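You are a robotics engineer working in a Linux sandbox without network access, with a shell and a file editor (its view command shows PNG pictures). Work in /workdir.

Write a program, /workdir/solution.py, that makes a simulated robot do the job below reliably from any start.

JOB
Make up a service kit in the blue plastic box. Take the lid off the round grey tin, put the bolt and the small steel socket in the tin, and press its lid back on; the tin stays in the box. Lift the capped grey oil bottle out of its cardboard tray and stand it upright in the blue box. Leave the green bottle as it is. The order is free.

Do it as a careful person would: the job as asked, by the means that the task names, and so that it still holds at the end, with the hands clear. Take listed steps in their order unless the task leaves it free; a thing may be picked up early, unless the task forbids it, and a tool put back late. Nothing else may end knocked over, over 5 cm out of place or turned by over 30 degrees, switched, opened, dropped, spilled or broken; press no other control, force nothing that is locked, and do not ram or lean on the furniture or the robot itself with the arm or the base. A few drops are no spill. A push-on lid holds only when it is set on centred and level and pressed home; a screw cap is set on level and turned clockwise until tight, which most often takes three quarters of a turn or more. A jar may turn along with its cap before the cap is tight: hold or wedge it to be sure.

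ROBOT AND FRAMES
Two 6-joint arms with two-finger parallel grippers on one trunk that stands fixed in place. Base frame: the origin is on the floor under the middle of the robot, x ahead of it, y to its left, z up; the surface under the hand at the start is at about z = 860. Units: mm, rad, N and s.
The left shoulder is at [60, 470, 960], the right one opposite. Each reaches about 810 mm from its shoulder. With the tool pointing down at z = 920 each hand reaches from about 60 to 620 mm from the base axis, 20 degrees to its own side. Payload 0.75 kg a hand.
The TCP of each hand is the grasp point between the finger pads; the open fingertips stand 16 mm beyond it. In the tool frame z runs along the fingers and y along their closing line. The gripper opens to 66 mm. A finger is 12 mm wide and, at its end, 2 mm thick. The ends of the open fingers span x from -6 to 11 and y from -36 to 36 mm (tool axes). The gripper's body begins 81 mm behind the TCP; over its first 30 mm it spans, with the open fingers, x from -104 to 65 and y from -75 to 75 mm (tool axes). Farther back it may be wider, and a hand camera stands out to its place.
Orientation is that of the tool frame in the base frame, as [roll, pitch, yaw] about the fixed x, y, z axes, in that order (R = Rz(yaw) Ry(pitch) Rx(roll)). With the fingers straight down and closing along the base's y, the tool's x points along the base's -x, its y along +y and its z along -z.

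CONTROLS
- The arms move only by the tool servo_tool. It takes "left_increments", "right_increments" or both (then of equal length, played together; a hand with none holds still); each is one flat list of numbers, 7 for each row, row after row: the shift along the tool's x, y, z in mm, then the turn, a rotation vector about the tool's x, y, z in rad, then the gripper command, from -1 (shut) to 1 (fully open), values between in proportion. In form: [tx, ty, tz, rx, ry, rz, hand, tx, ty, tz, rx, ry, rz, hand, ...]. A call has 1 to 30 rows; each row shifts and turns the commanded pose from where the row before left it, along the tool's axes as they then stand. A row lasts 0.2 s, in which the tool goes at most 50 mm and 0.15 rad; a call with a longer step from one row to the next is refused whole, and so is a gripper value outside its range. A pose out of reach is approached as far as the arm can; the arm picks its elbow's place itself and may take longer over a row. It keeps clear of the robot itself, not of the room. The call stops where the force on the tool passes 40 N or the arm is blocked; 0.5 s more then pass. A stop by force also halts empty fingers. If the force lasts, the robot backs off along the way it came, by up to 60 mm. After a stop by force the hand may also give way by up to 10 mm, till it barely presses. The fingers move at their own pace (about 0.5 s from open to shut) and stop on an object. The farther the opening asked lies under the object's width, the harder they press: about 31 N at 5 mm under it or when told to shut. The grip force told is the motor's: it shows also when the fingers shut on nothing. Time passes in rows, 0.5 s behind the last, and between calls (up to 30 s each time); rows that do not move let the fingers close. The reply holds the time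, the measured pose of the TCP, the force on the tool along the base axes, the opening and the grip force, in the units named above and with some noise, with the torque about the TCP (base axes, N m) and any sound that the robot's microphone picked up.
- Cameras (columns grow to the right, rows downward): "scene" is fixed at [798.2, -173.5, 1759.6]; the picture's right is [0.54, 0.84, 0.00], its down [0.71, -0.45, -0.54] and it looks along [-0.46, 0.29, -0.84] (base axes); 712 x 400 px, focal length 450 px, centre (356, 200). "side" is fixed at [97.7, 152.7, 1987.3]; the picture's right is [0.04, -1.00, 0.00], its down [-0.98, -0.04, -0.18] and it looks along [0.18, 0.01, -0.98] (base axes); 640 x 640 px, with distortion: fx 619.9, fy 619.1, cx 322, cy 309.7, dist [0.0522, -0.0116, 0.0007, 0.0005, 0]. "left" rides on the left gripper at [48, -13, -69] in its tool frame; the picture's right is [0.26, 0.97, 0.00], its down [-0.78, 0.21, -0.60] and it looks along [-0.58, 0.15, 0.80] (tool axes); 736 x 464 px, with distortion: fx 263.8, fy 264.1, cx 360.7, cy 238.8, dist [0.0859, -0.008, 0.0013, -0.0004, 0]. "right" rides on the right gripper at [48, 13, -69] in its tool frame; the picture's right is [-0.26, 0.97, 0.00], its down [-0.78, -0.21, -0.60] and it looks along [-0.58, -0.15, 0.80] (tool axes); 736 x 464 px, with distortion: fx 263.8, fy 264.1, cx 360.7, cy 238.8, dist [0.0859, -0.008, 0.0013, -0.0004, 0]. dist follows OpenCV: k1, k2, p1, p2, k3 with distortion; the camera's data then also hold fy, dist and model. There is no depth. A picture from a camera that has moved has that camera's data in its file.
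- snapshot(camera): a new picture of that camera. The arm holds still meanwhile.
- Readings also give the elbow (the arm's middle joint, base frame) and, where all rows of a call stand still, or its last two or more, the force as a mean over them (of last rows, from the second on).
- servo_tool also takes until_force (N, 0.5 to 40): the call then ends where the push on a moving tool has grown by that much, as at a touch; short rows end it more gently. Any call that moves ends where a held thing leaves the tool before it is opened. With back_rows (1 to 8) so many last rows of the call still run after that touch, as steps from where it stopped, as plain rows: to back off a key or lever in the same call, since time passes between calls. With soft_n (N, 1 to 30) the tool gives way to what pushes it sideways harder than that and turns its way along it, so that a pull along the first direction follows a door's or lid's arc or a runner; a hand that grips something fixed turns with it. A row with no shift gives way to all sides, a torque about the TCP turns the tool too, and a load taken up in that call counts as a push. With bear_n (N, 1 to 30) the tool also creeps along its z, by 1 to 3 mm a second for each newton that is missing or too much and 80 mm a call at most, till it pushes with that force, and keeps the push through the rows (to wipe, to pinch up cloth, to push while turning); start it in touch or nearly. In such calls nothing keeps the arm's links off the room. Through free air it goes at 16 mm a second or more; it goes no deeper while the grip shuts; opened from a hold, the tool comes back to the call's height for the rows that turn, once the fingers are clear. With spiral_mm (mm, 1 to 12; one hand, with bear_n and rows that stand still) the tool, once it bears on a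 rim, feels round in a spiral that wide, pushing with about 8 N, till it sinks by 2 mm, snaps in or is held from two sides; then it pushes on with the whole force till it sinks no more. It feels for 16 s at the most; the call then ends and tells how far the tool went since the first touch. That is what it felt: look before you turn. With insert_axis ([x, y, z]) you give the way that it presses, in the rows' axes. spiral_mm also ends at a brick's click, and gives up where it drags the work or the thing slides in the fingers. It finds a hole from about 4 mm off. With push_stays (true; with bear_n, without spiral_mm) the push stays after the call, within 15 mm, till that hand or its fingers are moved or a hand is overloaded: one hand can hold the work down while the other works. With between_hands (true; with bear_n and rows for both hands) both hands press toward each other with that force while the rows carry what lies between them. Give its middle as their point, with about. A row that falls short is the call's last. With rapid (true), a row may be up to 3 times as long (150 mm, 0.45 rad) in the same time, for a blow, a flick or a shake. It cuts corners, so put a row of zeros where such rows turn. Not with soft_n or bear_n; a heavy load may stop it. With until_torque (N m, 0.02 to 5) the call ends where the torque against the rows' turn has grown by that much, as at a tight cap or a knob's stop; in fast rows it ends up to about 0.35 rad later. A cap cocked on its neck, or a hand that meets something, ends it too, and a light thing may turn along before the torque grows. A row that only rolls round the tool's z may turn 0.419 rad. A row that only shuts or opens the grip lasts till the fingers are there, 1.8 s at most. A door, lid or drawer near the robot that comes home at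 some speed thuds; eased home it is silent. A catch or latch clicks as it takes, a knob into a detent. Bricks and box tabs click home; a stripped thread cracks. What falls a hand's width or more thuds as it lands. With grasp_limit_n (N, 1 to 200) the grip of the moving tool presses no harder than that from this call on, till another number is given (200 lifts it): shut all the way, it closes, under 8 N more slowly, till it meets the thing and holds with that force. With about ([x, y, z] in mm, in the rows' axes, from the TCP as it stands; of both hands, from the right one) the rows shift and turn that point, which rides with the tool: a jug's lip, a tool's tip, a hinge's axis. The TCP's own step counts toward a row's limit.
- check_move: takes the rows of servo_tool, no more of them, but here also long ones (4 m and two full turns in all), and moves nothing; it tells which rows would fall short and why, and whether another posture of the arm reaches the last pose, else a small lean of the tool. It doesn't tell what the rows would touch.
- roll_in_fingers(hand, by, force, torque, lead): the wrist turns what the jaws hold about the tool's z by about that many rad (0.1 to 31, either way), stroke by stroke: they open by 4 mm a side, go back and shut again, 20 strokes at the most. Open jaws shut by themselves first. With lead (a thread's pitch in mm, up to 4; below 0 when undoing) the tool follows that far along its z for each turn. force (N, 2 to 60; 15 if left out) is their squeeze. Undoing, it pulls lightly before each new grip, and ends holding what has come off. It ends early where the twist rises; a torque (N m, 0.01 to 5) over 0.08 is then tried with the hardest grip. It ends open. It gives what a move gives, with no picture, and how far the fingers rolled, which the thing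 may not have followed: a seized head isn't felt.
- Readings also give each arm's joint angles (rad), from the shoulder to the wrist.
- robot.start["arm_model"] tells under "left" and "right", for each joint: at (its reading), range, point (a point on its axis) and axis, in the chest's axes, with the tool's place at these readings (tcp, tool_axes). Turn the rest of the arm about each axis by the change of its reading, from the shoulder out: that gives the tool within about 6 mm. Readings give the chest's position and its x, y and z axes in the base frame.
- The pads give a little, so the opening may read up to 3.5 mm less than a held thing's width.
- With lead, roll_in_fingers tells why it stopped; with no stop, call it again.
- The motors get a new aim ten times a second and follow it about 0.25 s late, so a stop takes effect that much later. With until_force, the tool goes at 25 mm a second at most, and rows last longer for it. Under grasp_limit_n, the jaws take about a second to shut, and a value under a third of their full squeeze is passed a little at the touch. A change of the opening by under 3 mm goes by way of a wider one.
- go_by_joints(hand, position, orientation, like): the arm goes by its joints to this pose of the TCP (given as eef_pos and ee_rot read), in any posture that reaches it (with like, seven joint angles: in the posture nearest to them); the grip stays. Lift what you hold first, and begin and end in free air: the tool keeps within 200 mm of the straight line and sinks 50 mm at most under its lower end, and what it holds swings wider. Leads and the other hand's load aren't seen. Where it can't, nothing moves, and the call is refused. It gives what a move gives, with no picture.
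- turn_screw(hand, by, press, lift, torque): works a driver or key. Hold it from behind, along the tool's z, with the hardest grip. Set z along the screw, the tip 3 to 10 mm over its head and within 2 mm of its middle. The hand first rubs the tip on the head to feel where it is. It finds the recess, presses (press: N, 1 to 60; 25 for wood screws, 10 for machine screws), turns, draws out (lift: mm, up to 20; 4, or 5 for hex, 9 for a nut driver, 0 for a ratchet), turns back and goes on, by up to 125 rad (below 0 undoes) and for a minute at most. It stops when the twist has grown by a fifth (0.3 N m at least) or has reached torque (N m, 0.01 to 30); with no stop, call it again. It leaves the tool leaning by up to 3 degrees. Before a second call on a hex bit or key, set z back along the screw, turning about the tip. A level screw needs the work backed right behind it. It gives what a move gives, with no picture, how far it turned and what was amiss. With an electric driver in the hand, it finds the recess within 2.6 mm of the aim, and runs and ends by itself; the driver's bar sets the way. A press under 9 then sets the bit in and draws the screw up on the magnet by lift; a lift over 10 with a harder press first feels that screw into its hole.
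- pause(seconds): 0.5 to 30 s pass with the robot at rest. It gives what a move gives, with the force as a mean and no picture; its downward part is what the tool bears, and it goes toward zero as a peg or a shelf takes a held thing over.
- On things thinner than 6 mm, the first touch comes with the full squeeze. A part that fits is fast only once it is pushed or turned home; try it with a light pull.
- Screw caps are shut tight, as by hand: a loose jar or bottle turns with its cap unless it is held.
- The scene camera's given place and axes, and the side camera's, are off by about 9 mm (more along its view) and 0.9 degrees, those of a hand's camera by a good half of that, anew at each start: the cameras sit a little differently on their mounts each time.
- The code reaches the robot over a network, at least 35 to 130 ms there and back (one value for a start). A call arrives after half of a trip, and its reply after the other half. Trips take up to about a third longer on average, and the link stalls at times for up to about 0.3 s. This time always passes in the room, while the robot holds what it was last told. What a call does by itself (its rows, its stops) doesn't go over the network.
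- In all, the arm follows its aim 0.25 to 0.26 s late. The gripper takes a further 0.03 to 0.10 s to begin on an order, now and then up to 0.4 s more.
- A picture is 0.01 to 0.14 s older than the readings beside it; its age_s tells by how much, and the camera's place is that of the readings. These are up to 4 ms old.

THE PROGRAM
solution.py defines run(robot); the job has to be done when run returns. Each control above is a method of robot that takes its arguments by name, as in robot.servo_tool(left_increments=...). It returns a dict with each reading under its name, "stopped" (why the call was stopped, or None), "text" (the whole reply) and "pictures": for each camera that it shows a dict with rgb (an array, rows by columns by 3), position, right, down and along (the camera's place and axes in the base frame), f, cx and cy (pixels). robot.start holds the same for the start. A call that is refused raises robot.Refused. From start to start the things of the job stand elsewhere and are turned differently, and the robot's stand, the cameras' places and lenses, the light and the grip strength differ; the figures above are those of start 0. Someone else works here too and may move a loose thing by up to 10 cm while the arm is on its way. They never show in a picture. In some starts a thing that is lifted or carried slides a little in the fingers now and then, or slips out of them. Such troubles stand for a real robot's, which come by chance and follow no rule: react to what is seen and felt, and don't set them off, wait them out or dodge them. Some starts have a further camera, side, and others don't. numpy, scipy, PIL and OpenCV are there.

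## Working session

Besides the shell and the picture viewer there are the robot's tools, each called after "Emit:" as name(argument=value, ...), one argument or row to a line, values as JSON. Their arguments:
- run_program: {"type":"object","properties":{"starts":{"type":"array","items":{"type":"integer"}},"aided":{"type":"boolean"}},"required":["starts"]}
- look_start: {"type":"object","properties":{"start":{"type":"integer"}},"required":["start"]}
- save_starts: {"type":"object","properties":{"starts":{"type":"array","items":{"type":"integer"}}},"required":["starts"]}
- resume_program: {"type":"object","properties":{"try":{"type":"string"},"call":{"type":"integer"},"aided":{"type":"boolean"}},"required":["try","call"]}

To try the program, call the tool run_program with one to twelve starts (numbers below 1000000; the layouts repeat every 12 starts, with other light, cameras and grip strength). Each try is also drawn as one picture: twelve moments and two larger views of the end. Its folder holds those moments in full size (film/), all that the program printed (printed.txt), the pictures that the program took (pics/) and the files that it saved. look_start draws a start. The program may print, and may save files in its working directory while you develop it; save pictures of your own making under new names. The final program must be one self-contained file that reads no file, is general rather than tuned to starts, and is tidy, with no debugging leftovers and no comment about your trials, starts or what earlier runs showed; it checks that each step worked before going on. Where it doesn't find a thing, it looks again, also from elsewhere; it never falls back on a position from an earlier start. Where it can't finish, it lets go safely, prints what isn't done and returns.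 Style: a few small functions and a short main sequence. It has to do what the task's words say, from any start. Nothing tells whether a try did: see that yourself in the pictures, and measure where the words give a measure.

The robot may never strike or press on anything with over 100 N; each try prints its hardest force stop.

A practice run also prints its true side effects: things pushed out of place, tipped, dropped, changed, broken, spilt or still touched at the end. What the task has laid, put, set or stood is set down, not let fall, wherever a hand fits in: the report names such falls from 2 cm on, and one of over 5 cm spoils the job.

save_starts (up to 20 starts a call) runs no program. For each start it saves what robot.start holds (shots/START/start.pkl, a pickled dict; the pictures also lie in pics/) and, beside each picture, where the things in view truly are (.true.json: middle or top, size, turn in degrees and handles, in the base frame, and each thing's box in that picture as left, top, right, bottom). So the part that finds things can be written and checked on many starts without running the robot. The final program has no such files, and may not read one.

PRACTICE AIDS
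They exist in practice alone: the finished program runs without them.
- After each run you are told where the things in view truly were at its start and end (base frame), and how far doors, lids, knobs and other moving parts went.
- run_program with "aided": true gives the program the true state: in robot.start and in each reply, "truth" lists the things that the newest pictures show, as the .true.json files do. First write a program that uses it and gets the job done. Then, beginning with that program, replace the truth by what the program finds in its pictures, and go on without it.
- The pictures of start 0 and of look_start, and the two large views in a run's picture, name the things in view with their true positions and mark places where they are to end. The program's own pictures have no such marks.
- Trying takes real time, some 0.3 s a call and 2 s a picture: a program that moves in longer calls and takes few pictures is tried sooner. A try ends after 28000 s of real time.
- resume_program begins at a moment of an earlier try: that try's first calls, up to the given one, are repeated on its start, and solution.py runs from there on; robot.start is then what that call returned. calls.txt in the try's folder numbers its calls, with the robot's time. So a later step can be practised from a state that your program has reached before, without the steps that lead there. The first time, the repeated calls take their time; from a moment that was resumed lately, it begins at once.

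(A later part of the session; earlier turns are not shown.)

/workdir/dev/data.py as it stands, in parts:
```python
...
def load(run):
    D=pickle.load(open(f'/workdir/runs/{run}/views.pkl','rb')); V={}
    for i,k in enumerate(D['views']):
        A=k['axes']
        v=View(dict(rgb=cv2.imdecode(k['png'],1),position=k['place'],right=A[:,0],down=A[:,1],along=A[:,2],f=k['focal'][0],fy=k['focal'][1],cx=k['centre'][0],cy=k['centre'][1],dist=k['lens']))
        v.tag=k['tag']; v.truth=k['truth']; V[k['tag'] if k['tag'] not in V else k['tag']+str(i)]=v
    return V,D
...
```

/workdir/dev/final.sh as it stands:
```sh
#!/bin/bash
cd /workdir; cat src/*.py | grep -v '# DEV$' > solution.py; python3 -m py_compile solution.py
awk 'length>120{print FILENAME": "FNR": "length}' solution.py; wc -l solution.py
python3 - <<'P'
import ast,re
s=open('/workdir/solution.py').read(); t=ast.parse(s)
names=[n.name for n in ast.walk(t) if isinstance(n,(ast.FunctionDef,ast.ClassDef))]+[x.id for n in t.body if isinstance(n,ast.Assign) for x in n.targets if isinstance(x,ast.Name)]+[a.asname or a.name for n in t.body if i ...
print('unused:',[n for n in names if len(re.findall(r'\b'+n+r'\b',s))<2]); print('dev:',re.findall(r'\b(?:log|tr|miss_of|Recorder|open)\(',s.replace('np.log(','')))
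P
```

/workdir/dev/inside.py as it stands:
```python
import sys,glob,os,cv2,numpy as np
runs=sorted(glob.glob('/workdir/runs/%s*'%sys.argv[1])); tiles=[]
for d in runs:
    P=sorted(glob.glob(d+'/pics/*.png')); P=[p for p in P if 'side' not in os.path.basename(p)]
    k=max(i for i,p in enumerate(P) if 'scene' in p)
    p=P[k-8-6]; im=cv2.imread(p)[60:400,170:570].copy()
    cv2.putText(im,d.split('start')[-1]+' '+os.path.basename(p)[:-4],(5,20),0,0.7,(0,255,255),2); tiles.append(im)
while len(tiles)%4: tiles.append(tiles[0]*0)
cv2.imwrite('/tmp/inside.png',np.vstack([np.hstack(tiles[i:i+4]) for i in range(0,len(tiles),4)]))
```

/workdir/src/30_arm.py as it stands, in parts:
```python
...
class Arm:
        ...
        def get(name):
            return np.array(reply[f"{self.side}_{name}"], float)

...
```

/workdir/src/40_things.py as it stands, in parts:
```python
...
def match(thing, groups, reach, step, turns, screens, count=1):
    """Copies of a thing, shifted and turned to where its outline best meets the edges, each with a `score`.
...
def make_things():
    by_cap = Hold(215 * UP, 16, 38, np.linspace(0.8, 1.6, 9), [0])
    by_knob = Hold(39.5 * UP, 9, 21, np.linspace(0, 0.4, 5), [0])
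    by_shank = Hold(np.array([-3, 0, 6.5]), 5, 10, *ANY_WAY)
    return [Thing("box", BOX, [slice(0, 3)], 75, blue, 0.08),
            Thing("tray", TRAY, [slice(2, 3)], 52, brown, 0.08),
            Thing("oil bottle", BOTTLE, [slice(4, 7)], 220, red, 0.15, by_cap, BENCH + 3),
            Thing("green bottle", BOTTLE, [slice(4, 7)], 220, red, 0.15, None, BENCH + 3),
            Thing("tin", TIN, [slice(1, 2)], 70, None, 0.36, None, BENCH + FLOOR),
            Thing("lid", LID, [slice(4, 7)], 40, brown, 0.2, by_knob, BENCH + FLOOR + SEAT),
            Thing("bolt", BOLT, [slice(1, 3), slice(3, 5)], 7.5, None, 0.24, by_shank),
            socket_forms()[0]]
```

```bash
cd /workdir; cat dev/devlog.py; cat dev/lg.sh; python3 - <<'E'
import pickle
r=pickle.load(open('runs/035_start5009/rec.pkl','rb'))
print(type(r), len(r))
x=r[186] if isinstance(r,list) else None
print(type(x), x if not isinstance(x,dict) else x.keys())
E
```

```text
import pickle, time
np.set_printoptions(precision=1, suppress=True, linewidth=200)
_LOG=[None]
def log(*a):
    if _LOG[0] is None: _LOG[0]=open('dev.txt','w')
    print(*a,file=_LOG[0],flush=True)
def _pack(o):
    o=dict(o); o.pop('text',None)
    if o.get('pictures'): o['pictures']={k:dict(p,rgb=cv2.imencode('.png',np.ascontiguousarray(p['rgb'][...,:3]))[1]) for k,p in o['pictures'].items()}
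    return o
class Recorder:
    def __init__(s,robot):
        s.robot=robot; s.start=robot.start; s.Refused=robot.Refused; s.f=open('rec.pkl','wb'); s.tag=''; s.n=0; s.truth={}; s.put('start',{},robot.start)
    def put(s,name,k,o):
        T=o.get('truth')
        if T:
            for t in (T['things'] if isinstance(T,dict) else T):
                if 'centre' in t: s.truth[t['name']+('40' if t['name']=='lid' and max(t['size'])<60 else '')]=t
        pickle.dump((name,k,s.tag,_pack(o)),s.f); s.f.flush(); s.n+=1
    def __getattr__(s,name):
        def call(**k):
            o=getattr(s.robot,name)(**k); s.put(name,k,o); return o
        return call
#!/bin/bash
grep -v "settle\|chose\|see box\|see tray\|   cap \|   lid \[" /workdir/runs/$1/dev.txt | sed 's/green bottle \[[^]]*\] t[0-9]* y[-0-9.]*//; s/np.float64//g; s/array//g; s/  */ /g' | cut -c1-${2:-230}
<class 'tuple'> 4
<class 'NoneType'> None
```

```bash
cd /workdir; python3 - <<'E'
import pickle, numpy as np
np.set_printoptions(precision=1, suppress=True, linewidth=200)
f=open('runs/035_start5009/rec.pkl','rb')
R=[]
while True:
    try: R.append(pickle.load(f))
    except EOFError: break
for i,(n,k,t,o) in enumerate(R):
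    if 448<o['time_s']<461 or 681<o['time_s']<694:
        rows=np.array(k.get('right_increments',[0]*7)).reshape(-1,7)
        print(i,n,o['time_s'],o['right_eef_pos'],o['right_ee_rot'],o['right_wrist_force'],o['right_width'],o.get('heard'),len(rows),rows[:,:3].sum(0),rows[-1,6].round(2))
E
grep -h -B3 "heard pop" runs/0{18,19,27,31,32}*/dev.txt | grep -B3 pop | cut -c1-120 | head -40
```

```text
      settle [ 0.7 -0.1  0.2] [-0.   0.   0.1] [  1.8 -17.4   7.8  -5.5  -5.4   3.5]
      settle [ 0.2  0.3 -0.2] [-0.   0.2 -0.2] [  1.8 -12.    7.8  -5.5  -5.4   3.5]
   gripped 19.3 [-0.2 -0.8  0. ]
   heard pop None 105.1
--
      settle [-1.1 -0.7 -0.4] [ 0.   0.1 -0.2] [-1.  -0.2 -2.1 -5.1  0.1 -1.6]
      settle [-0.9 -0.2 -1.1] [-0.1  0.1 -0.1] [-1.  -1.5  4.1 -4.7 -3.9  1.4]
   gripped 19.3 [ 0.9 -0.2  0.6]
   heard pop None 106.1
--
      settle [-0.9  0.7 -2.3] [-0.   0.3 -0.1] [-0.3 -6.5  3.1 -7.6 -7.3  1.7]
      settle [-0.3  0.1 -0.1] [ 0.1  0.3 -0.1] [-0.3 -6.5  4.3 -4.8 -7.3  1.3]
   gripped 19.1 [ 0.6  0.5 -1.2]
   heard pop None 109.5
--
      settle [-0.3 -0.2  1. ] [-0.1 -0.1 -0.1] [ 0.4 -2.9 -3.8 -6.5  0.3 -0.7]
      settle [-0.7  0.7 -0.3] [-0.1  0.1 -0.1] [ 1.   0.4 -3.8 -6.5  0.3  2. ]
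   gripped 19.5 [ 0.7 -0.6  0. ]
   heard pop None 103.8
--
      settle [ 1.5 -1.5 -4.2] [-0.2  0.1 -0.2] [ -1.1 -13.3   6.7  -0.6  -7.4  -0.1]
      settle [-0.3  0.4  0.3] [-0.4  0.1  0. ] [ -1.1 -10.7   6.7  -3.1  -7.4  -0.1]
   gripped 19.1 [ 0.2 -0.4 -1.2]
   heard pop None 106.7
--
      settle [-0.8  0.3  0.2] [-0.1  0.1  0.1] [ 2.2 -9.4  8.9 -2.9 -8.6 -1.6]
      settle [ 0.6 -0.2  0.4] [-0.  -0.  -0.1] [ 2.2 -9.   8.9 -2.9 -8.6 -1.6]
   gripped 19.4 [-0.7  0.3 -0.7]
   heard pop None 105.4
--
      settle [-1.2  0.7 -1. ] [0.  0.3 0. ] [  1.9  -8.1   3.8 -10.2  -5.2   4.3]
      settle [-0.4 -0.1  1.9] [ 0.1 -0.1  0. ] [ 3.2 -8.1  4.9 -9.1 -5.2  4.3]
      settle [0.4 0.1 1. ] [ 0.2 -0.4  0.1] [  3.2 -10.9   4.9  -9.1  -5.2   4.3]
   heard pop None 102.5
--
      settle [ 0.4 -0.2 -0.4] [ 0.1 -0.1  0.1] [ 2.1 -7.1 -3.4 -4.2  0.2 -0.8]
      settle [-0.  -0.9 -1.5] [-0.1  0.1 -0.3] [ 1.  -6.6 -1.  -5.4 -1.7  0.2]
      settle [0.1 0.2 0.4] [ 0.  -0.  -0.4] [ 1.  -5.6 -1.  -5.4 -1.7  2.2]
   heard pop None 101.3
--Traceback (most recent call last):
  File "<stdin>", line 9, in <module>
KeyError: 'time_s'
```

```bash
cd /workdir; python3 - <<'E'
import pickle, numpy as np
np.set_printoptions(precision=1, suppress=True, linewidth=200)
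f=open('runs/035_start5009/rec.pkl','rb')
R=[]
while True:
    try: R.append(pickle.load(f))
    except EOFError: break
for i,(n,k,t,o) in enumerate(R):
    if 'time_s' in o and 'right_eef_pos' in o and (448<o['time_s']<461 or 681<o['time_s']<694):
        rows=np.array(k.get('right_increments',[0]*7)).reshape(-1,7)
        print(i,n,o['time_s'],o['right_eef_pos'],o['right_ee_rot'],o['right_wrist_force'],o['right_width'],o.get('heard'),len(rows),rows[:,:3].sum(0),rows[-1,6].round(2))
E
```

```text
182 servo_tool 448.6 [449.4, -177.3, 987.6] [-3.138, 0.021, -2.506] [18.5, 13.0, 3.2] 19.2 None 3 [ 1.5 -0.4  7.3] -1.0
183 servo_tool 449.6 [448.3, -177.3, 987.0] [-3.136, 0.021, -2.506] [20.3, 13.8, 3.8] 19.2 None 2 [ 1.1  1.1 -0. ] -1.0
185 servo_tool 453.6 [449.1, -175.3, 963.1] [-3.14, 0.05, -2.506] [3.0, 2.1, 18.8] 18.6 snap 16 [ 0.4 -0.7 54.2] -1.0
187 servo_tool 454.7 [449.6, -174.9, 963.2] [3.141, 0.054, -2.508] [8.6, 7.3, 11.6] 18.5 None 2 [ -2.3  -0.2 -13.1] -1.0
188 servo_tool 457.2 [449.7, -174.9, 963.4] [3.14, 0.056, -2.508] [-1.8, -0.9, 0.1] 30.5 pop 4 [0. 0. 0.] -0.08
189 servo_tool 459.4 [448.3, -176.0, 1007.5] [3.14, 0.054, -2.508] [-1.3, -0.4, -8.5] 30.5 None 8 [ -2.9   0.4 -65.5] -0.08
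271 servo_tool 681.5 [445.8, -171.0, 982.5] [3.136, 0.009, -2.503] [19.1, 16.0, 3.8] 19.4 None 5 [ 3.  -2.3 13.1] -1.0
272 servo_tool 682.7 [446.9, -173.0, 982.7] [3.136, 0.014, -2.501] [19.3, 15.3, 4.8] 19.4 None 3 [ 0.3 -2.   0.7] -1.0
274 servo_tool 686.5 [447.7, -171.0, 963.1] [3.131, 0.049, -2.501] [8.5, 7.1, 21.0] 18.5 snap 15 [ 0.5  1.9 49.1] -1.0
276 servo_tool 687.7 [447.7, -171.0, 963.2] [3.131, 0.054, -2.501] [8.2, 6.8, 10.6] 18.5 None 2 [ -2.   -1.4 -13.6] -1.0
277 servo_tool 690.1 [447.4, -170.6, 963.5] [3.128, 0.056, -2.501] [-1.0, -0.9, -1.4] 30.5 None 4 [0. 0. 0.] -0.08
278 servo_tool 692.4 [446.6, -174.2, 1007.9] [3.128, 0.054, -2.503] [-0.5, -0.3, -9.6] 30.5 None 8 [ -2.8  -1.1 -65.5] -0.08
```

```bash
cd /workdir; python3 - <<'E'
import re,glob,collections
import numpy as np
S=collections.defaultdict(list)
for f in sorted(glob.glob('runs/0*/dev.txt')):
    if int(f[5:8])<17: continue
    for l in open(f):
        m=re.match(r'\s+confirm (.*?) \[(.*?)\] (\S+) (\S+)\s*(.*)',l)
        if m:
            sh=np.array([float(x) for x in m[2].split()])
            e=re.search(r'err \[(.*?)\]',m[5])
            err=np.linalg.norm([float(x) for x in e[1].split()]) if e else np.nan
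            S[m[1]].append((float(m[4]),round(float(np.linalg.norm(sh)),1),round(float(err),1),f[5:-8]))
for k,v in S.items():
    v.sort(); print(k,len(v)); print('  ',v[:14])
T=[]
for f in sorted(glob.glob('runs/0*/dev.txt')):
    for l in open(f):
        m=re.match(r'\s+see tin \d+ \[(.*?)\] (\S+) (\S+)(.*)',l)
        if m: T.append((float(m[3]),m[4].strip(),f[5:-8]))
print(sorted(T)[:20])
E
```

```text
lid 151
   [(0.41, 0.0, 0.4, '031_start4003'), (0.42, 0.5, 0.4, '031_start4003'), (0.48, 1.1, 0.7, '031_start4003'), (0.49, 0.7, 4.2, '019_start115'), (0.51, 1.5, 1.8, '031_start4003'), (0.53, 0.7, 0.4, '019_start115'), (0.56, 0.0, 4.2, '019_start115'), (0.62, 0.0, 0.6, '035_start5011'), (0.64, 0.5, 0.4, '027_start3001'), (0.64, 0.7, 1.1, '027_start3010'), (0.65, 0.0, 0.2, '019_start115'), (0.65, 0.0, 1.0, '027_start3001'), (0.65, 0.5, 0.1, '019_start115'), (0.66, 4.9, 3.4, '020_start118')]
tin 253
   [(0.32, 0.6, 0.5, '018_start102'), (0.34, 0.8, 0.9, '017_start33'), (0.35, 0.8, 0.1, '018_start112'), (0.36, 0.6, 0.8, '018_start36'), (0.36, 1.3, 0.4, '018_start106'), (0.38, 0.0, 0.4, '018_start110'), (0.38, 0.6, 0.8, '018_start102'), (0.38, 0.6, 1.2, '018_start112'), (0.39, 0.0, 0.6, '035_start5009'), (0.39, 0.6, 0.2, '017_start35'), (0.4, 0.6, 0.5, '017_start30'), (0.4, 0.6, 0.9, '018_start110'), (0.4, 0.8, 0.6, '018_start48'), (0.4, 0.8, 0.6, '027_start3001')]
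bolt 84
   [(0.06, 8.1, 80.1, '027_start1202'), (0.06, 29.1, 69.1, '027_start3001'), (0.07, 40.3, 67.9, '017_start32'), (0.08, 32.5, 114.1, '018_start107'), (0.11, 16.3, 113.1, '031_start4003'), (0.13, 31.6, 36.4, '018_start101'), (0.23, 3.5, 2.6, '018_start109'), (0.24, 1.0, 1.8, '035_start5009'), (0.25, 3.5, 3.4, '017_start29'), (0.27, 4.5, 5.3, '027_start3001'), (0.29, 0.7, 1.9, '018_start109'), (0.3, 3.2, 1.7, '035_start5009'), (0.3, 5.0, 8.0, '017_start29'), (0.32, 0.5, 0.5, '025_start1202')]
socket 94
   [(0.04, 27.0, 67.1, '017_start35'), (0.04, 28.0, 85.1, '025_start2014'), (0.08, 28.9, 71.3, '019_start115'), (0.08, 42.4, 93.9, '018_start104'), (0.41, 1.5, 1.5, '025_start1202'), (0.46, 1.8, 1.8, '018_start103'), (0.52, 0.5, 1.6, '025_start1202'), (0.55, 2.2, 2.8, '035_start5011'), (0.56, 1.6, 1.5, '017_start29'), (0.57, 0.0, 1.5, '017_start29'), (0.57, 2.1, 2.1, '025_start2039'), (0.6, 1.6, 1.8, '035_start5009'), (0.63, 1.1, 5.4, '020_start118'), (0.65, 5.5, 0.8, '018_start101')]
oil bottle 110
   [(0.18, 1.5, 0.7, '025_start1202'), (0.19, 0.7, 0.4, '027_start1202'), (0.28, 5.9, 3.0, '032_start4003'), (0.35, 2.9, 0.4, '027_start1202'), (0.38, 4.8, 3.7, '031_start4003'), (0.47, 1.1, 0.4, '031_start4003'), (0.5, 4.6, 0.7, '031_start4003'), (0.51, 1.6, 0.9, '035_start5011'), (0.51, 1.8, 0.8, '032_start4003'), (0.51, 2.1, 1.1, '032_start4003'), (0.52, 1.4, 0.7, '027_start3001'), (0.53, 1.1, 0.5, '027_start3001'), (0.53, 3.2, 1.3, '035_start5011'), (0.55, 0.5, 0.5, '018_start101')]
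[(0.08, 'h 70 err [-145.8   60.7]', '015_start19'), (0.08, 'h 70 err [-295.3  241.1]', '015_start19'), (0.08, 'h 70 err [-295.3  241.2]', '015_start19'), (0.08, 'h 70 err [179.6 181.7]', '015_start19'), (0.08, 'h 70 err [322.1   3.4]', '015_start19'), (0.09, 'h 70 err [-170.9  250.9]', '015_start19'), (0.09, 'h 70 err [-172.   250.9]', '015_start19'), (0.09, 'h 70 err [-173.2  262.9]', '015_start19'), (0.09, 'h 70 err [-248.5   41. ]', '015_start19'), (0.09, 'h 70 err [-287.5  240.7]', '015_start19'), (0.09, 'h 70 err [-292.6  244.1]', '015_start19'), (0.09, 'h 70 err [-298.1  239. ]', '015_start19'), (0.09, 'h 70 err [275.7 462.4]', '015_start19'), (0.09, 'h 70 err [294.8 419.2]', '015_start19'), (0.1, 'h 70 err [-171.5  250.9]', '015_start19'), (0.1, 'h 70 err [295.5 190.9]', '015_start19'), (0.15, 'h 70 err [11.9 20. ]', '015_start19'), (0.17, 'h 70 err [ 0.2 -0.1]', '014_start7'), (0.17, 'h 70 err [0.2 1. ]', '014_start7'), (0.17, 'h 70 err [0.2 1. ]', '014_start7')]
```

```bash
cd /workdir; sed -i 's/70, None, 0.36, None, BENCH + FLOOR/70, None, 0.33, None, BENCH + FLOOR/' src/40_things.py; bash dev/final.sh; cp solution.py dev/final_v5.py; diff dev/final_v4.py dev/final_v5.py; diff dev/final_v3.py dev/final_v5.py; grep -n -i -E "DEV|truth|log\(|open\(" solution.py; python3 -m pyflakes solution.py 2>&1 | head
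```

```text
1234 solution.py
unused: []
dev: []
738c738
<             Thing("tin", TIN, [slice(1, 2)], 70, None, 0.36, None, BENCH + FLOOR),
---
>             Thing("tin", TIN, [slice(1, 2)], 70, None, 0.33, None, BENCH + FLOOR),
738c738
<             Thing("tin", TIN, [slice(1, 2)], 70, None, 0.3, None, BENCH + FLOOR),
---
>             Thing("tin", TIN, [slice(1, 2)], 70, None, 0.33, None, BENCH + FLOOR),
1022c1022
<     if found.score < 0.7 * thing.enough or length(found.place - thing.place) > 12:
---
>     if found.score < 0.45 * thing.enough or length(found.place - thing.place) > 12:
612:        image = tint(rgb) if tint else np.log(rgb.mean(2, np.float32) + 25)
701:    shade = np.log(sample(cv2.GaussianBlur(view.grey, (0, 0), 0.8), view.project(cells), 0) + 25)
python3.13: No module named pyflakes
```

Emit:
run_program(
  starts=[6001,6002,6003,6004,6005,6006,6007,6008,6009,6010,6011,6012],
)

```text
start 6001: the program ran to its end; ended at 671 s after 253 calls; force stops 0; side effects: none; picture: runs/036_start6001/film.png
truly, at the start (base frame, mm): bolt tin middle [450.0, -130.0, 899.0], turned -90.0 degrees; bolt middle [238.0, 106.0, 869.0], turned -40.0 degrees; socket middle [284.0, 189.0, 874.0], turned 162.0 degrees; slideway oil bottle middle [469.0, 192.0, 974.0], turned 110.0 degrees; box top [450.0, -70.0, 864.0], turned -90.0 degrees; coolant bottle middle [473.0, 486.0, 974.0], turned -110.0 degrees; lid middle [469.0, 192.0, 1078.0], turned 110.0 degrees; lid middle [450.0, -130.0, 942.0], turned -90.0 degrees; parts box middle [450.0, -70.0, 897.0], turned -90.0 degrees; spare cardboard tray middle [430.0, 340.0, 886.0], turned 0.0 degrees; inspection card middle [595.0, -190.0, 860.0], turned -86.0 degrees; lid middle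 [473.0, 486.0, 1078.0], turned -110.0 degrees; sanding block middle [640.0, -50.0, 875.0], turned -5.0 degrees
truly, at the end (base frame, mm): bolt tin middle [453.0, -130.0, 899.0], turned -90.0 degrees; slideway oil bottle middle [442.0, -9.0, 975.0], turned 89.0 degrees; box top [450.0, -70.0, 864.0], turned -90.0 degrees; coolant bottle middle [473.0, 486.0, 974.0], turned -110.0 degrees; lid middle [473.0, 486.0, 1078.0], turned -110.0 degrees; tarnished aluminium block middle [330.0, -500.0, 870.0], turned -90.0 degrees; spare cardboard tray middle [430.0, 340.0, 886.0], turned 0.0 degrees; aluminium block middle [450.0, -500.0, 870.0], turned -90.0 degrees; lid middle [453.0, -130.0, 942.0], turned -89.0 degrees; aluminium block middle [597.0, 436.0, 908.0], turned -90.0 degrees
truly, parts that move: degreaser bottle trigger turns from 0 (shut) to 20 (open) degrees: -0 at the start, -0 to -0 on the way, -0 at the end; bench scale tare button slides from 0 (shut) to 2 (open) mm: -0 at the start, -0 to -0 on the way, -0 at the end
The kit is made up.

start 6002: the program ran to its end; ended at 659 s after 237 calls; force stops 0; side effects: none; picture: runs/036_start6002/film.png
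truly, at the start (base frame, mm): bolt tin middle [450.0, -180.0, 899.0], turned -90.0 degrees; bolt middle [240.0, -39.0, 869.0], turned 136.0 degrees; socket middle [272.0, 84.0, 874.0], turned -7.0 degrees; slideway oil bottle middle [482.0, 224.0, 974.0], turned -68.0 degrees; box top [450.0, -120.0, 864.0], turned -90.0 degrees; coolant bottle middle [473.0, 383.0, 974.0], turned -41.0 degrees; lid middle [450.0, -180.0, 942.0], turned -90.0 degrees; lid middle [482.0, 224.0, 1078.0], turned -68.0 degrees; parts box middle [450.0, -120.0, 897.0], turned -90.0 degrees; spare cardboard tray middle [430.0, 290.0, 886.0], turned 0.0 degrees; lid middle [473.0, 383.0, 1078.0], turned -42.0 degrees; inspection card middle [595.0, -240.0, 860.0], turned -86.0 degrees; sanding block middle [640.0, -100.0, 875.0], turned -5.0 degrees; aluminium block middle [597.0, 285.0, 908.0], turned -90.0 degrees; tarnished aluminium block middle [330.0, -550.0, 870.0], turned -90.0 degrees; aluminium block middle [597.0, 284.0, 889.0], turned -90.0 degrees
truly, at the end (base frame, mm): bolt tin middle [455.0, -178.0, 899.0], turned -91.0 degrees; slideway oil bottle middle [452.0, -57.0, 975.0], turned -88.0 degrees; box top [450.0, -120.0, 864.0], turned -90.0 degrees; coolant bottle middle [473.0, 383.0, 974.0], turned -41.0 degrees; lid middle [473.0, 383.0, 1078.0], turned -41.0 degrees; tarnished aluminium block middle [330.0, -550.0, 870.0], turned -90.0 degrees; spare cardboard tray middle [430.0, 290.0, 886.0], turned 0.0 degrees; aluminium block middle [450.0, -550.0, 870.0], turned -90.0 degrees; lid middle [455.0, -178.0, 942.0], turned -90.0 degrees; lid middle [452.0, -57.0, 1079.0], turned -88.0 degrees; aluminium block middle [597.0, 386.0, 908.0], turned -90.0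 degrees
truly, parts that move: degreaser bottle trigger turns from 0 (shut) to 20 (open) degrees: -0 at the start, -0 to -0 on the way, -0 at the end; bench scale tare button slides from 0 (shut) to 2 (open) mm: -0 at the start, -0 to -0 on the way, -0 at the end
Trouble: the bolt is not where it should be.
The kit is made up.

start 6003: the program ran to its end; ended at 510 s after 192 calls; force stops 0; side effects: none; picture: runs/036_start6003/film.png
truly, at the start (base frame, mm): bolt tin middle [450.0, -180.0, 899.0], turned -90.0 degrees; bolt middle [254.0, 43.0, 869.0], turned 81.0 degrees; socket middle [249.0, 155.0, 874.0], turned 84.0 degrees; slideway oil bottle middle [434.0, 207.0, 974.0], turned 41.0 degrees; box top [450.0, -120.0, 864.0], turned -90.0 degrees; coolant bottle middle [465.0, 408.0, 974.0], turned -51.0 degrees; lid middle [434.0, 207.0, 1078.0], turned 41.0 degrees; lid middle [450.0, -180.0, 942.0], turned -90.0 degrees; parts box middle [450.0, -120.0, 897.0], turned -90.0 degrees; spare cardboard tray middle [430.0, 290.0, 886.0], turned 0.0 degrees; lid middle [465.0, 408.0, 1078.0], turned -51.0 degrees; aluminium block middle [597.0, 285.0, 908.0], turned -90.0 degrees; inspection card middle [595.0, -240.0, 860.0], turned -86.0 degrees; aluminium block middle [597.0, 284.0, 889.0], turned -90.0 degrees; sanding block middle [640.0, -100.0, 875.0], turned -5.0 degrees; aluminium block middle [597.0, 285.0, 870.0], turned -90.0 degrees
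truly, at the end (base frame, mm): bolt tin middle [450.0, -178.0, 899.0], turned -90.0 degrees; slideway oil bottle middle [456.0, -65.0, 975.0], turned 22.0 degrees; box top [450.0, -120.0, 864.0], turned -90.0 degrees; coolant bottle middle [465.0, 408.0, 974.0], turned -51.0 degrees; lid middle [465.0, 408.0, 1078.0], turned -51.0 degrees; tarnished aluminium block middle [330.0, -550.0, 870.0], turned -90.0 degrees; spare cardboard tray middle [430.0, 290.0, 886.0], turned 0.0 degrees; aluminium block middle [450.0, -550.0, 870.0], turned -90.0 degrees; lid middle [450.0, -178.0, 942.0], turned -89.0 degrees; lid middle [456.0, -65.0, 1079.0], turned 22.0 degrees; aluminium block middle [597.0, 386.0, 908.0], turned -90.0 degrees
truly, parts that move: degreaser bottle trigger turns from 0 (shut) to 20 (open) degrees: -0 at the start, -0 to -0 on the way, -0 at the end; bench scale tare button slides from 0 (shut) to 2 (open) mm: -0 at the start, -0 to -0 on the way, -0 at the end
The kit is made up.

start 6004: the program ran to its end; ended at 503 s after 189 calls; force stops 0; side effects: none; picture: runs/036_start6004/film.png
truly, at the start (base frame, mm): bolt tin middle [450.0, -130.0, 899.0], turned -90.0 degrees; bolt middle [281.0, 27.0, 869.0], turned -82.0 degrees; socket middle [246.0, 145.0, 874.0], turned 17.0 degrees; slideway oil bottle middle [450.0, 170.0, 974.0], turned -173.0 degrees; box top [450.0, -70.0, 864.0], turned -90.0 degrees; coolant bottle middle [436.0, 299.0, 974.0], turned 89.0 degrees; lid middle [450.0, 170.0, 1078.0], turned -173.0 degrees; lid middle [436.0, 299.0, 1078.0], turned 89.0 degrees; lid middle [450.0, -130.0, 942.0], turned -90.0 degrees; parts box middle [450.0, -70.0, 897.0], turned -90.0 degrees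; spare cardboard tray middle [430.0, 340.0, 886.0], turned 0.0 degrees; inspection card middle [595.0, -190.0, 860.0], turned -86.0 degrees
truly, at the end (base frame, mm): bolt tin middle [453.0, -129.0, 899.0], turned -91.0 degrees; slideway oil bottle middle [449.0, -13.0, 975.0], turned 157.0 degrees; box top [450.0, -70.0, 864.0], turned -90.0 degrees; coolant bottle middle [436.0, 299.0, 974.0], turned 89.0 degrees; lid middle [436.0, 299.0, 1078.0], turned 89.0 degrees; tarnished aluminium block middle [330.0, -500.0, 870.0], turned -90.0 degrees; spare cardboard tray middle [430.0, 340.0, 886.0], turned 0.0 degrees; aluminium block middle [450.0, -500.0, 870.0], turned -90.0 degrees; lid middle [453.0, -129.0, 942.0], turned -91.0 degrees
truly, parts that move: degreaser bottle trigger turns from 0 (shut) to 20 (open) degrees: -0 at the start, -0 to -0 on the way, -0 at the end; bench scale tare button slides from 0 (shut) to 2 (open) mm: -0 at the start, -0 to -0 on the way, -0 at the end
The kit is made up.

start 6005: the program ran to its end; ended at 655 s after 244 calls; force stops 0; side effects: none; picture: runs/036_start6005/film.png
truly, at the start (base frame, mm): bolt tin middle [446.0, -178.0, 899.0], turned -88.0 degrees; bolt middle [237.0, 56.0, 869.0], turned -38.0 degrees; socket middle [406.0, 128.0, 874.0], turned 146.0 degrees; slideway oil bottle middle [400.0, 240.0, 974.0], turned -43.0 degrees; box top [444.0, -118.0, 864.0], turned -88.0 degrees; coolant bottle middle [392.0, 549.0, 974.0], turned -113.0 degrees; lid middle [400.0, 240.0, 1078.0], turned -43.0 degrees; lid middle [446.0, -178.0, 942.0], turned -88.0 degrees; parts box middle [444.0, -118.0, 897.0], turned -88.0 degrees; inspection card middle [595.0, -140.0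, 860.0], turned -86.0 degrees; spare cardboard tray middle [430.0, 390.0, 886.0], turned 0.0 degrees; tarnished aluminium block middle [330.0, -450.0, 870.0], turned -90.0 degrees; sanding block middle [640.0, 0.0, 875.0], turned -5.0 degrees
truly, at the end (base frame, mm): bolt tin middle [447.0, -178.0, 899.0], turned -88.0 degrees; slideway oil bottle middle [432.0, -61.0, 975.0], turned -64.0 degrees; box top [444.0, -118.0, 864.0], turned -88.0 degrees; coolant bottle middle [392.0, 549.0, 974.0], turned -113.0 degrees; lid middle [392.0, 549.0, 1078.0], turned -113.0 degrees; tarnished aluminium block middle [330.0, -450.0, 870.0], turned -90.0 degrees; spare cardboard tray middle [430.0, 390.0, 886.0], turned 0.0 degrees; aluminium block middle [450.0, -450.0, 870.0], turned -90.0 degrees; lid middle [447.0, -178.0, 942.0], turned -87.0 degrees; lid middle [432.0, -61.0, 1079.0], turned -64.0 degrees; aluminium block middle [597.0, 385.0, 908.0], turned -90.0 degrees; aluminium block middle [597.0, 485.0, 908.0], turned -90.0 degrees
truly, parts that move: degreaser bottle trigger turns from 0 (shut) to 20 (open) degrees: -0 at the start, -0 to -0 on the way, -0 at the end; bench scale tare button slides from 0 (shut) to 2 (open) mm: -0 at the start, -0 to -0 on the way, -0 at the end
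The kit is made up.

start 6006: the program ran to its end; ended at 501 s after 183 calls; force stops 0; side effects: none; picture: runs/036_start6006/film.png
truly, at the start (base frame, mm): bolt tin middle [445.0, -151.0, 899.0], turned -87.0 degrees; bolt middle [263.0, -27.0, 869.0], turned -120.0 degrees; socket middle [284.0, 44.0, 874.0], turned -17.0 degrees; slideway oil bottle middle [456.0, 252.0, 974.0], turned -20.0 degrees; box top [442.0, -91.0, 864.0], turned -87.0 degrees; coolant bottle middle [466.0, 479.0, 974.0], turned -106.0 degrees; lid middle [445.0, -151.0, 942.0], turned -87.0 degrees; lid middle [456.0, 252.0, 1078.0], turned -20.0 degrees; parts box middle [442.0, -91.0, 897.0], turned -87.0 degrees; spare cardboard tray middle [430.0, 340.0, 886.0], turned 0.0 degrees; inspection card middle [595.0, -190.0, 860.0], turned -86.0 degrees
truly, at the end (base frame, mm): bolt tin middle [448.0, -150.0, 899.0], turned -87.0 degrees; slideway oil bottle middle [439.0, -28.0, 975.0], turned -44.0 degrees; box top [442.0, -91.0, 864.0], turned -87.0 degrees; coolant bottle middle [466.0, 479.0, 974.0], turned -106.0 degrees; lid middle [466.0, 479.0, 1078.0], turned -106.0 degrees; tarnished aluminium block middle [330.0, -500.0, 870.0], turned -90.0 degrees; spare cardboard tray middle [430.0, 340.0, 886.0], turned 0.0 degrees; aluminium block middle [450.0, -500.0, 870.0], turned -90.0 degrees; lid middle [448.0, -150.0, 942.0], turned -87.0 degrees
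truly, parts that move: degreaser bottle trigger turns from 0 (shut) to 20 (open) degrees: -0 at the start, -0 to -0 on the way, -0 at the end; bench scale tare button slides from 0 (shut) to 2 (open) mm: -0 at the start, -0 to -0 on the way, -0 at the end
The kit is made up.

start 6007: the program ran to its end; ended at 592 s after 220 calls; force stops 0; side effects: none; picture: runs/036_start6007/film.png
truly, at the start (base frame, mm): bolt tin middle [459.0, -44.0, 899.0], turned 101.0 degrees; bolt middle [279.0, 56.0, 869.0], turned 101.0 degrees; socket middle [275.0, 145.0, 874.0], turned -90.0 degrees; slideway oil bottle middle [463.0, 242.0, 974.0], turned -44.0 degrees; box top [470.0, -103.0, 864.0], turned 101.0 degrees; coolant bottle middle [505.0, 410.0, 974.0], turned 163.0 degrees; lid middle [463.0, 242.0, 1078.0], turned -44.0 degrees; lid middle [459.0, -44.0, 942.0], turned 101.0 degrees; parts box middle [470.0, -103.0, 897.0], turned 101.0 degrees; lid middle [505.0, 410.0, 1078.0], turned 163.0 degrees; spare cardboard tray middle [480.0, 390.0, 886.0], turned 0.0 degrees; aluminium block middle [647.0, 385.0, 908.0], turned -90.0 degrees
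truly, at the end (base frame, mm): bolt tin middle [453.0, -43.0, 899.0], turned 99.0 degrees; slideway oil bottle middle [475.0, -160.0, 975.0], turned -98.0 degrees; box top [470.0, -103.0, 864.0], turned 101.0 degrees; coolant bottle middle [505.0, 410.0, 974.0], turned 163.0 degrees; lid middle [505.0, 410.0, 1078.0], turned 163.0 degrees; tarnished aluminium block middle [380.0, -450.0, 870.0], turned -90.0 degrees; lid middle [475.0, -160.0, 1079.0], turned -98.0 degrees; spare cardboard tray middle [480.0, 390.0, 886.0], turned 0.0 degrees; aluminium block middle [500.0, -450.0, 870.0], turned -90.0 degrees
truly, parts that move: degreaser bottle trigger turns from 0 (shut) to 20 (open) degrees: -0 at the start, -0 to -0 on the way, -0 at the end; bench scale tare button slides from 0 (shut) to 2 (open) mm: -0 at the start, -0 to -0 on the way, -0 at the end
The kit is made up.

start 6008: the program ran to its end; ended at 545 s after 202 calls; force stops 0; side effects: none; picture: runs/036_start6008/film.png
truly, at the start (base frame, mm): bolt tin middle [450.0, -130.0, 899.0], turned -90.0 degrees; bolt middle [300.0, -129.0, 869.0], turned 101.0 degrees; socket middle [265.0, 152.0, 874.0], turned -155.0 degrees; slideway oil bottle middle [401.0, 284.0, 974.0], turned 122.0 degrees; box top [450.0, -70.0, 864.0], turned -90.0 degrees; coolant bottle middle [436.0, 449.0, 974.0], turned -96.0 degrees; lid middle [450.0, -130.0, 942.0], turned -90.0 degrees; lid middle [401.0, 284.0, 1078.0], turned 122.0 degrees; parts box middle [450.0, -70.0, 897.0], turned -90.0 degrees; inspection card middle [595.0, -190.0, 860.0], turned -86.0 degrees; spare cardboard tray middle [430.0, 340.0, 886.0], turned 0.0 degrees; tarnished aluminium block middle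 [330.0, -500.0, 870.0], turned -90.0 degrees; lid middle [436.0, 449.0, 1078.0], turned -96.0 degrees; aluminium block middle [450.0, -500.0, 870.0], turned -90.0 degrees; sanding block middle [640.0, -50.0, 875.0], turned -5.0 degrees
truly, at the end (base frame, mm): bolt tin middle [455.0, -129.0, 899.0], turned -90.0 degrees; slideway oil bottle middle [453.0, -12.0, 975.0], turned 101.0 degrees; box top [450.0, -70.0, 864.0], turned -90.0 degrees; coolant bottle middle [436.0, 449.0, 974.0], turned -96.0 degrees; lid middle [436.0, 449.0, 1078.0], turned -96.0 degrees; tarnished aluminium block middle [330.0, -500.0, 870.0], turned -90.0 degrees; spare cardboard tray middle [430.0, 340.0, 886.0], turned 0.0 degrees; aluminium block middle [450.0, -500.0, 870.0], turned -90.0 degrees; lid middle [455.0, -129.0, 942.0], turned -90.0 degrees
truly, parts that move: degreaser bottle trigger turns from 0 (shut) to 20 (open) degrees: -0 at the start, -0 to -0 on the way, -0 at the end; bench scale tare button slides from 0 (shut) to 2 (open) mm: -0 at the start, -0 to -0 on the way, -0 at the end
The kit is made up.

start 6009: the program ran to its end; ended at 610 s after 219 calls; force stops 0; side effects: none; picture: runs/036_start6009/film.png
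truly, at the start (base frame, mm): bolt tin middle [450.0, -130.0, 899.0], turned -90.0 degrees; bolt middle [241.0, -3.0, 869.0], turned -121.0 degrees; socket middle [280.0, -68.0, 874.0], turned 166.0 degrees; slideway oil bottle middle [444.0, 250.0, 974.0], turned -143.0 degrees; box top [450.0, -70.0, 864.0], turned -90.0 degrees; coolant bottle middle [421.0, 365.0, 974.0], turned 178.0 degrees; lid middle [444.0, 250.0, 1078.0], turned -143.0 degrees; lid middle [450.0, -130.0, 942.0], turned -90.0 degrees; parts box middle [450.0, -70.0, 897.0], turned -90.0 degrees; lid middle [421.0, 365.0, 1078.0], turned 178.0 degrees; spare cardboard tray middle [430.0, 340.0, 886.0], turned 0.0 degrees; inspection card middle [595.0, -190.0, 860.0], turned -86.0 degrees
truly, at the end (base frame, mm): bolt tin middle [454.0, -128.0, 899.0], turned -90.0 degrees; slideway oil bottle middle [451.0, -12.0, 975.0], turned 178.0 degrees; box top [450.0, -70.0, 864.0], turned -90.0 degrees; coolant bottle middle [421.0, 365.0, 974.0], turned 178.0 degrees; lid middle [421.0, 365.0, 1078.0], turned 178.0 degrees; tarnished aluminium block middle [330.0, -500.0, 870.0], turned -90.0 degrees; spare cardboard tray middle [430.0, 340.0, 886.0], turned 0.0 degrees; aluminium block middle [450.0, -500.0, 870.0], turned -90.0 degrees; lid middle [454.0, -128.0, 942.0], turned -89.0 degrees; aluminium block middle [597.0, 436.0, 908.0], turned -90.0 degrees; aluminium block middle [597.0, 335.0, 908.0], turned -90.0 degrees
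truly, parts that move: degreaser bottle trigger turns from 0 (shut) to 20 (open) degrees: -0 at the start, -0 to -0 on the way, -0 at the end; bench scale tare button slides from 0 (shut) to 2 (open) mm: -0 at the start, -0 to -0 on the way, -0 at the end
Trouble: the socket slipped out of the fingers.
The kit is made up.

start 6010: the program ran to its end; ended at 672 s after 245 calls; force stops 0; side effects: none; picture: runs/036_start6010/film.png
truly, at the start (base frame, mm): bolt tin middle [500.0, -130.0, 899.0], turned -90.0 degrees; bolt middle [323.0, -111.0, 869.0], turned 142.0 degrees; socket middle [356.0, -52.0, 874.0], turned 153.0 degrees; slideway oil bottle middle [500.0, 194.0, 974.0], turned -97.0 degrees; box top [500.0, -70.0, 864.0], turned -90.0 degrees; coolant bottle middle [461.0, 379.0, 974.0], turned 52.0 degrees; lid middle [500.0, 194.0, 1078.0], turned -97.0 degrees; lid middle [500.0, -130.0, 942.0], turned -90.0 degrees; parts box middle [500.0, -70.0, 897.0], turned -90.0 degrees; lid middle [461.0, 379.0, 1078.0], turned 52.0 degrees; spare cardboard tray middle [480.0, 340.0, 886.0], turned 0.0 degrees
truly, at the end (base frame, mm): bolt tin middle [504.0, -128.0, 899.0], turned -90.0 degrees; slideway oil bottle middle [500.0, -6.0, 975.0], turned -112.0 degrees; box top [500.0, -70.0, 864.0], turned -90.0 degrees; coolant bottle middle [461.0, 379.0, 974.0], turned 52.0 degrees; lid middle [461.0, 379.0, 1078.0], turned 52.0 degrees; tarnished aluminium block middle [380.0, -500.0, 870.0], turned -90.0 degrees; spare cardboard tray middle [480.0, 340.0, 886.0], turned 0.0 degrees; aluminium block middle [500.0, -500.0, 870.0], turned -90.0 degrees
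truly, parts that move: degreaser bottle trigger turns from 0 (shut) to 20 (open) degrees: -0 at the start, -0 to -0 on the way, -0 at the end; bench scale tare button slides from 0 (shut) to 2 (open) mm: -0 at the start, -0 to -0 on the way, -0 at the end
Trouble: the socket is not where it should be.
The kit is made up.

start 6011: the program ran to its end; ended at 747 s after 271 calls; force stops 0; side effects: none; picture: runs/036_start6011/film.png
truly, at the start (base frame, mm): bolt tin middle [450.0, -130.0, 899.0], turned -90.0 degrees; bolt middle [307.0, -130.0, 869.0], turned 104.0 degrees; socket middle [275.0, 25.0, 874.0], turned -179.0 degrees; slideway oil bottle middle [477.0, 179.0, 974.0], turned 102.0 degrees; box top [450.0, -70.0, 864.0], turned -90.0 degrees; coolant bottle middle [457.0, 364.0, 974.0], turned 169.0 degrees; lid middle [477.0, 179.0, 1078.0], turned 101.0 degrees; lid middle [450.0, -130.0, 942.0], turned -90.0 degrees; parts box middle [450.0, -70.0, 897.0], turned -90.0 degrees; lid middle [457.0, 364.0, 1078.0], turned 169.0 degrees; inspection card middle [595.0, -190.0, 860.0], turned -86.0 degrees; spare cardboard tray middle [430.0, 340.0, 886.0], turned 0.0 degrees; tarnished aluminium block middle [330.0, -500.0, 870.0], turned -90.0 degrees; aluminium block middle [450.0, -500.0, 870.0], turned -90.0 degrees; sanding block middle [640.0, -50.0, 875.0], turned -5.0 degrees
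truly, at the end (base frame, mm): bolt tin middle [454.0, -129.0, 899.0], turned -91.0 degrees; slideway oil bottle middle [443.0, -12.0, 975.0], turned 81.0 degrees; box top [450.0, -70.0, 864.0], turned -90.0 degrees; coolant bottle middle [457.0, 364.0, 974.0], turned 169.0 degrees; lid middle [457.0, 364.0, 1078.0], turned 169.0 degrees; tarnished aluminium block middle [330.0, -500.0, 870.0], turned -90.0 degrees; spare cardboard tray middle [430.0, 340.0, 886.0], turned 0.0 degrees; aluminium block middle [450.0, -500.0, 870.0], turned -90.0 degrees; lid middle [454.0, -129.0, 942.0], turned -91.0 degrees; aluminium block middle [597.0, 436.0, 908.0], turned -90.0 degrees
truly, parts that move: degreaser bottle trigger turns from 0 (shut) to 20 (open) degrees: -0 at the start, -0 to -0 on the way, -0 at the end; bench scale tare button slides from 0 (shut) to 2 (open) mm: -0 at the start, -0 to -0 on the way, -0 at the end
Trouble: the socket is not where it should be.
Trouble: the socket is not to be seen.
The kit is made up.

start 6012: the program ran to its end; ended at 664 s after 241 calls; force stops 0; side effects: none; picture: runs/036_start6012/film.png
truly, at the start (base frame, mm): bolt tin middle [450.0, -130.0, 899.0], turned -90.0 degrees; bolt middle [275.0, -54.0, 869.0], turned -31.0 degrees; socket middle [259.0, 136.0, 874.0], turned -120.0 degrees; slideway oil bottle middle [443.0, 230.0, 974.0], turned -92.0 degrees; box top [450.0, -70.0, 864.0], turned -90.0 degrees; coolant bottle middle [464.0, 490.0, 974.0], turned -131.0 degrees; lid middle [443.0, 230.0, 1078.0], turned -92.0 degrees; lid middle [450.0, -130.0, 942.0], turned -90.0 degrees; parts box middle [450.0, -70.0, 897.0], turned -90.0 degrees; spare cardboard tray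 middle [430.0, 340.0, 886.0], turned 0.0 degrees; inspection card middle [595.0, -190.0, 860.0], turned -86.0 degrees; lid middle [464.0, 490.0, 1078.0], turned -131.0 degrees
truly, at the end (base frame, mm): bolt tin middle [452.0, -126.0, 899.0], turned -91.0 degrees; slideway oil bottle middle [450.0, -15.0, 975.0], turned -111.0 degrees; box top [450.0, -70.0, 864.0], turned -90.0 degrees; coolant bottle middle [464.0, 490.0, 974.0], turned -131.0 degrees; lid middle [464.0, 490.0, 1078.0], turned -131.0 degrees; tarnished aluminium block middle [330.0, -500.0, 870.0], turned -90.0 degrees; spare cardboard tray middle [430.0, 340.0, 886.0], turned 0.0 degrees; aluminium block middle [450.0, -500.0, 870.0], turned -90.0 degrees; lid middle [452.0, -127.0, 941.0], turned -92.0 degrees; aluminium block middle [597.0, 435.0, 908.0], turned -90.0 degrees
truly, parts that move: degreaser bottle trigger turns from 0 (shut) to 20 (open) degrees: -0 at the start, -0 to -0 on the way, -0 at the end; bench scale tare button slides from 0 (shut) to 2 (open) mm: -0 at the start, -0 to -0 on the way, -0 at the end
Trouble: the bolt is not where it should be.
The kit is made up.
```

```bash
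cd /workdir; python3 dev/inside.py 036; ls runs/036_start6010/film runs/036_start6010/pics | tail -40
```

```text
176_right.json
176_right.png
181_right.json
181_right.png
185_right.json
185_right.png
196_right.json
196_right.png
214_right.json
214_right.png
218_right.json
218_right.png
221_right.json
221_right.png
223_right.json
223_right.png
225_right.json
225_right.png
229_right.json
229_right.png
233_left.json
233_left.png
235_left.json
235_left.png
238_left.json
238_left.png
241_left.json
241_left.png
242_scene.json
242_scene.png
243_side.json
243_side.png
247_left.json
247_left.png
252_left.json
252_left.png
267_left.json
267_left.png
284_left.json
284_left.png
```

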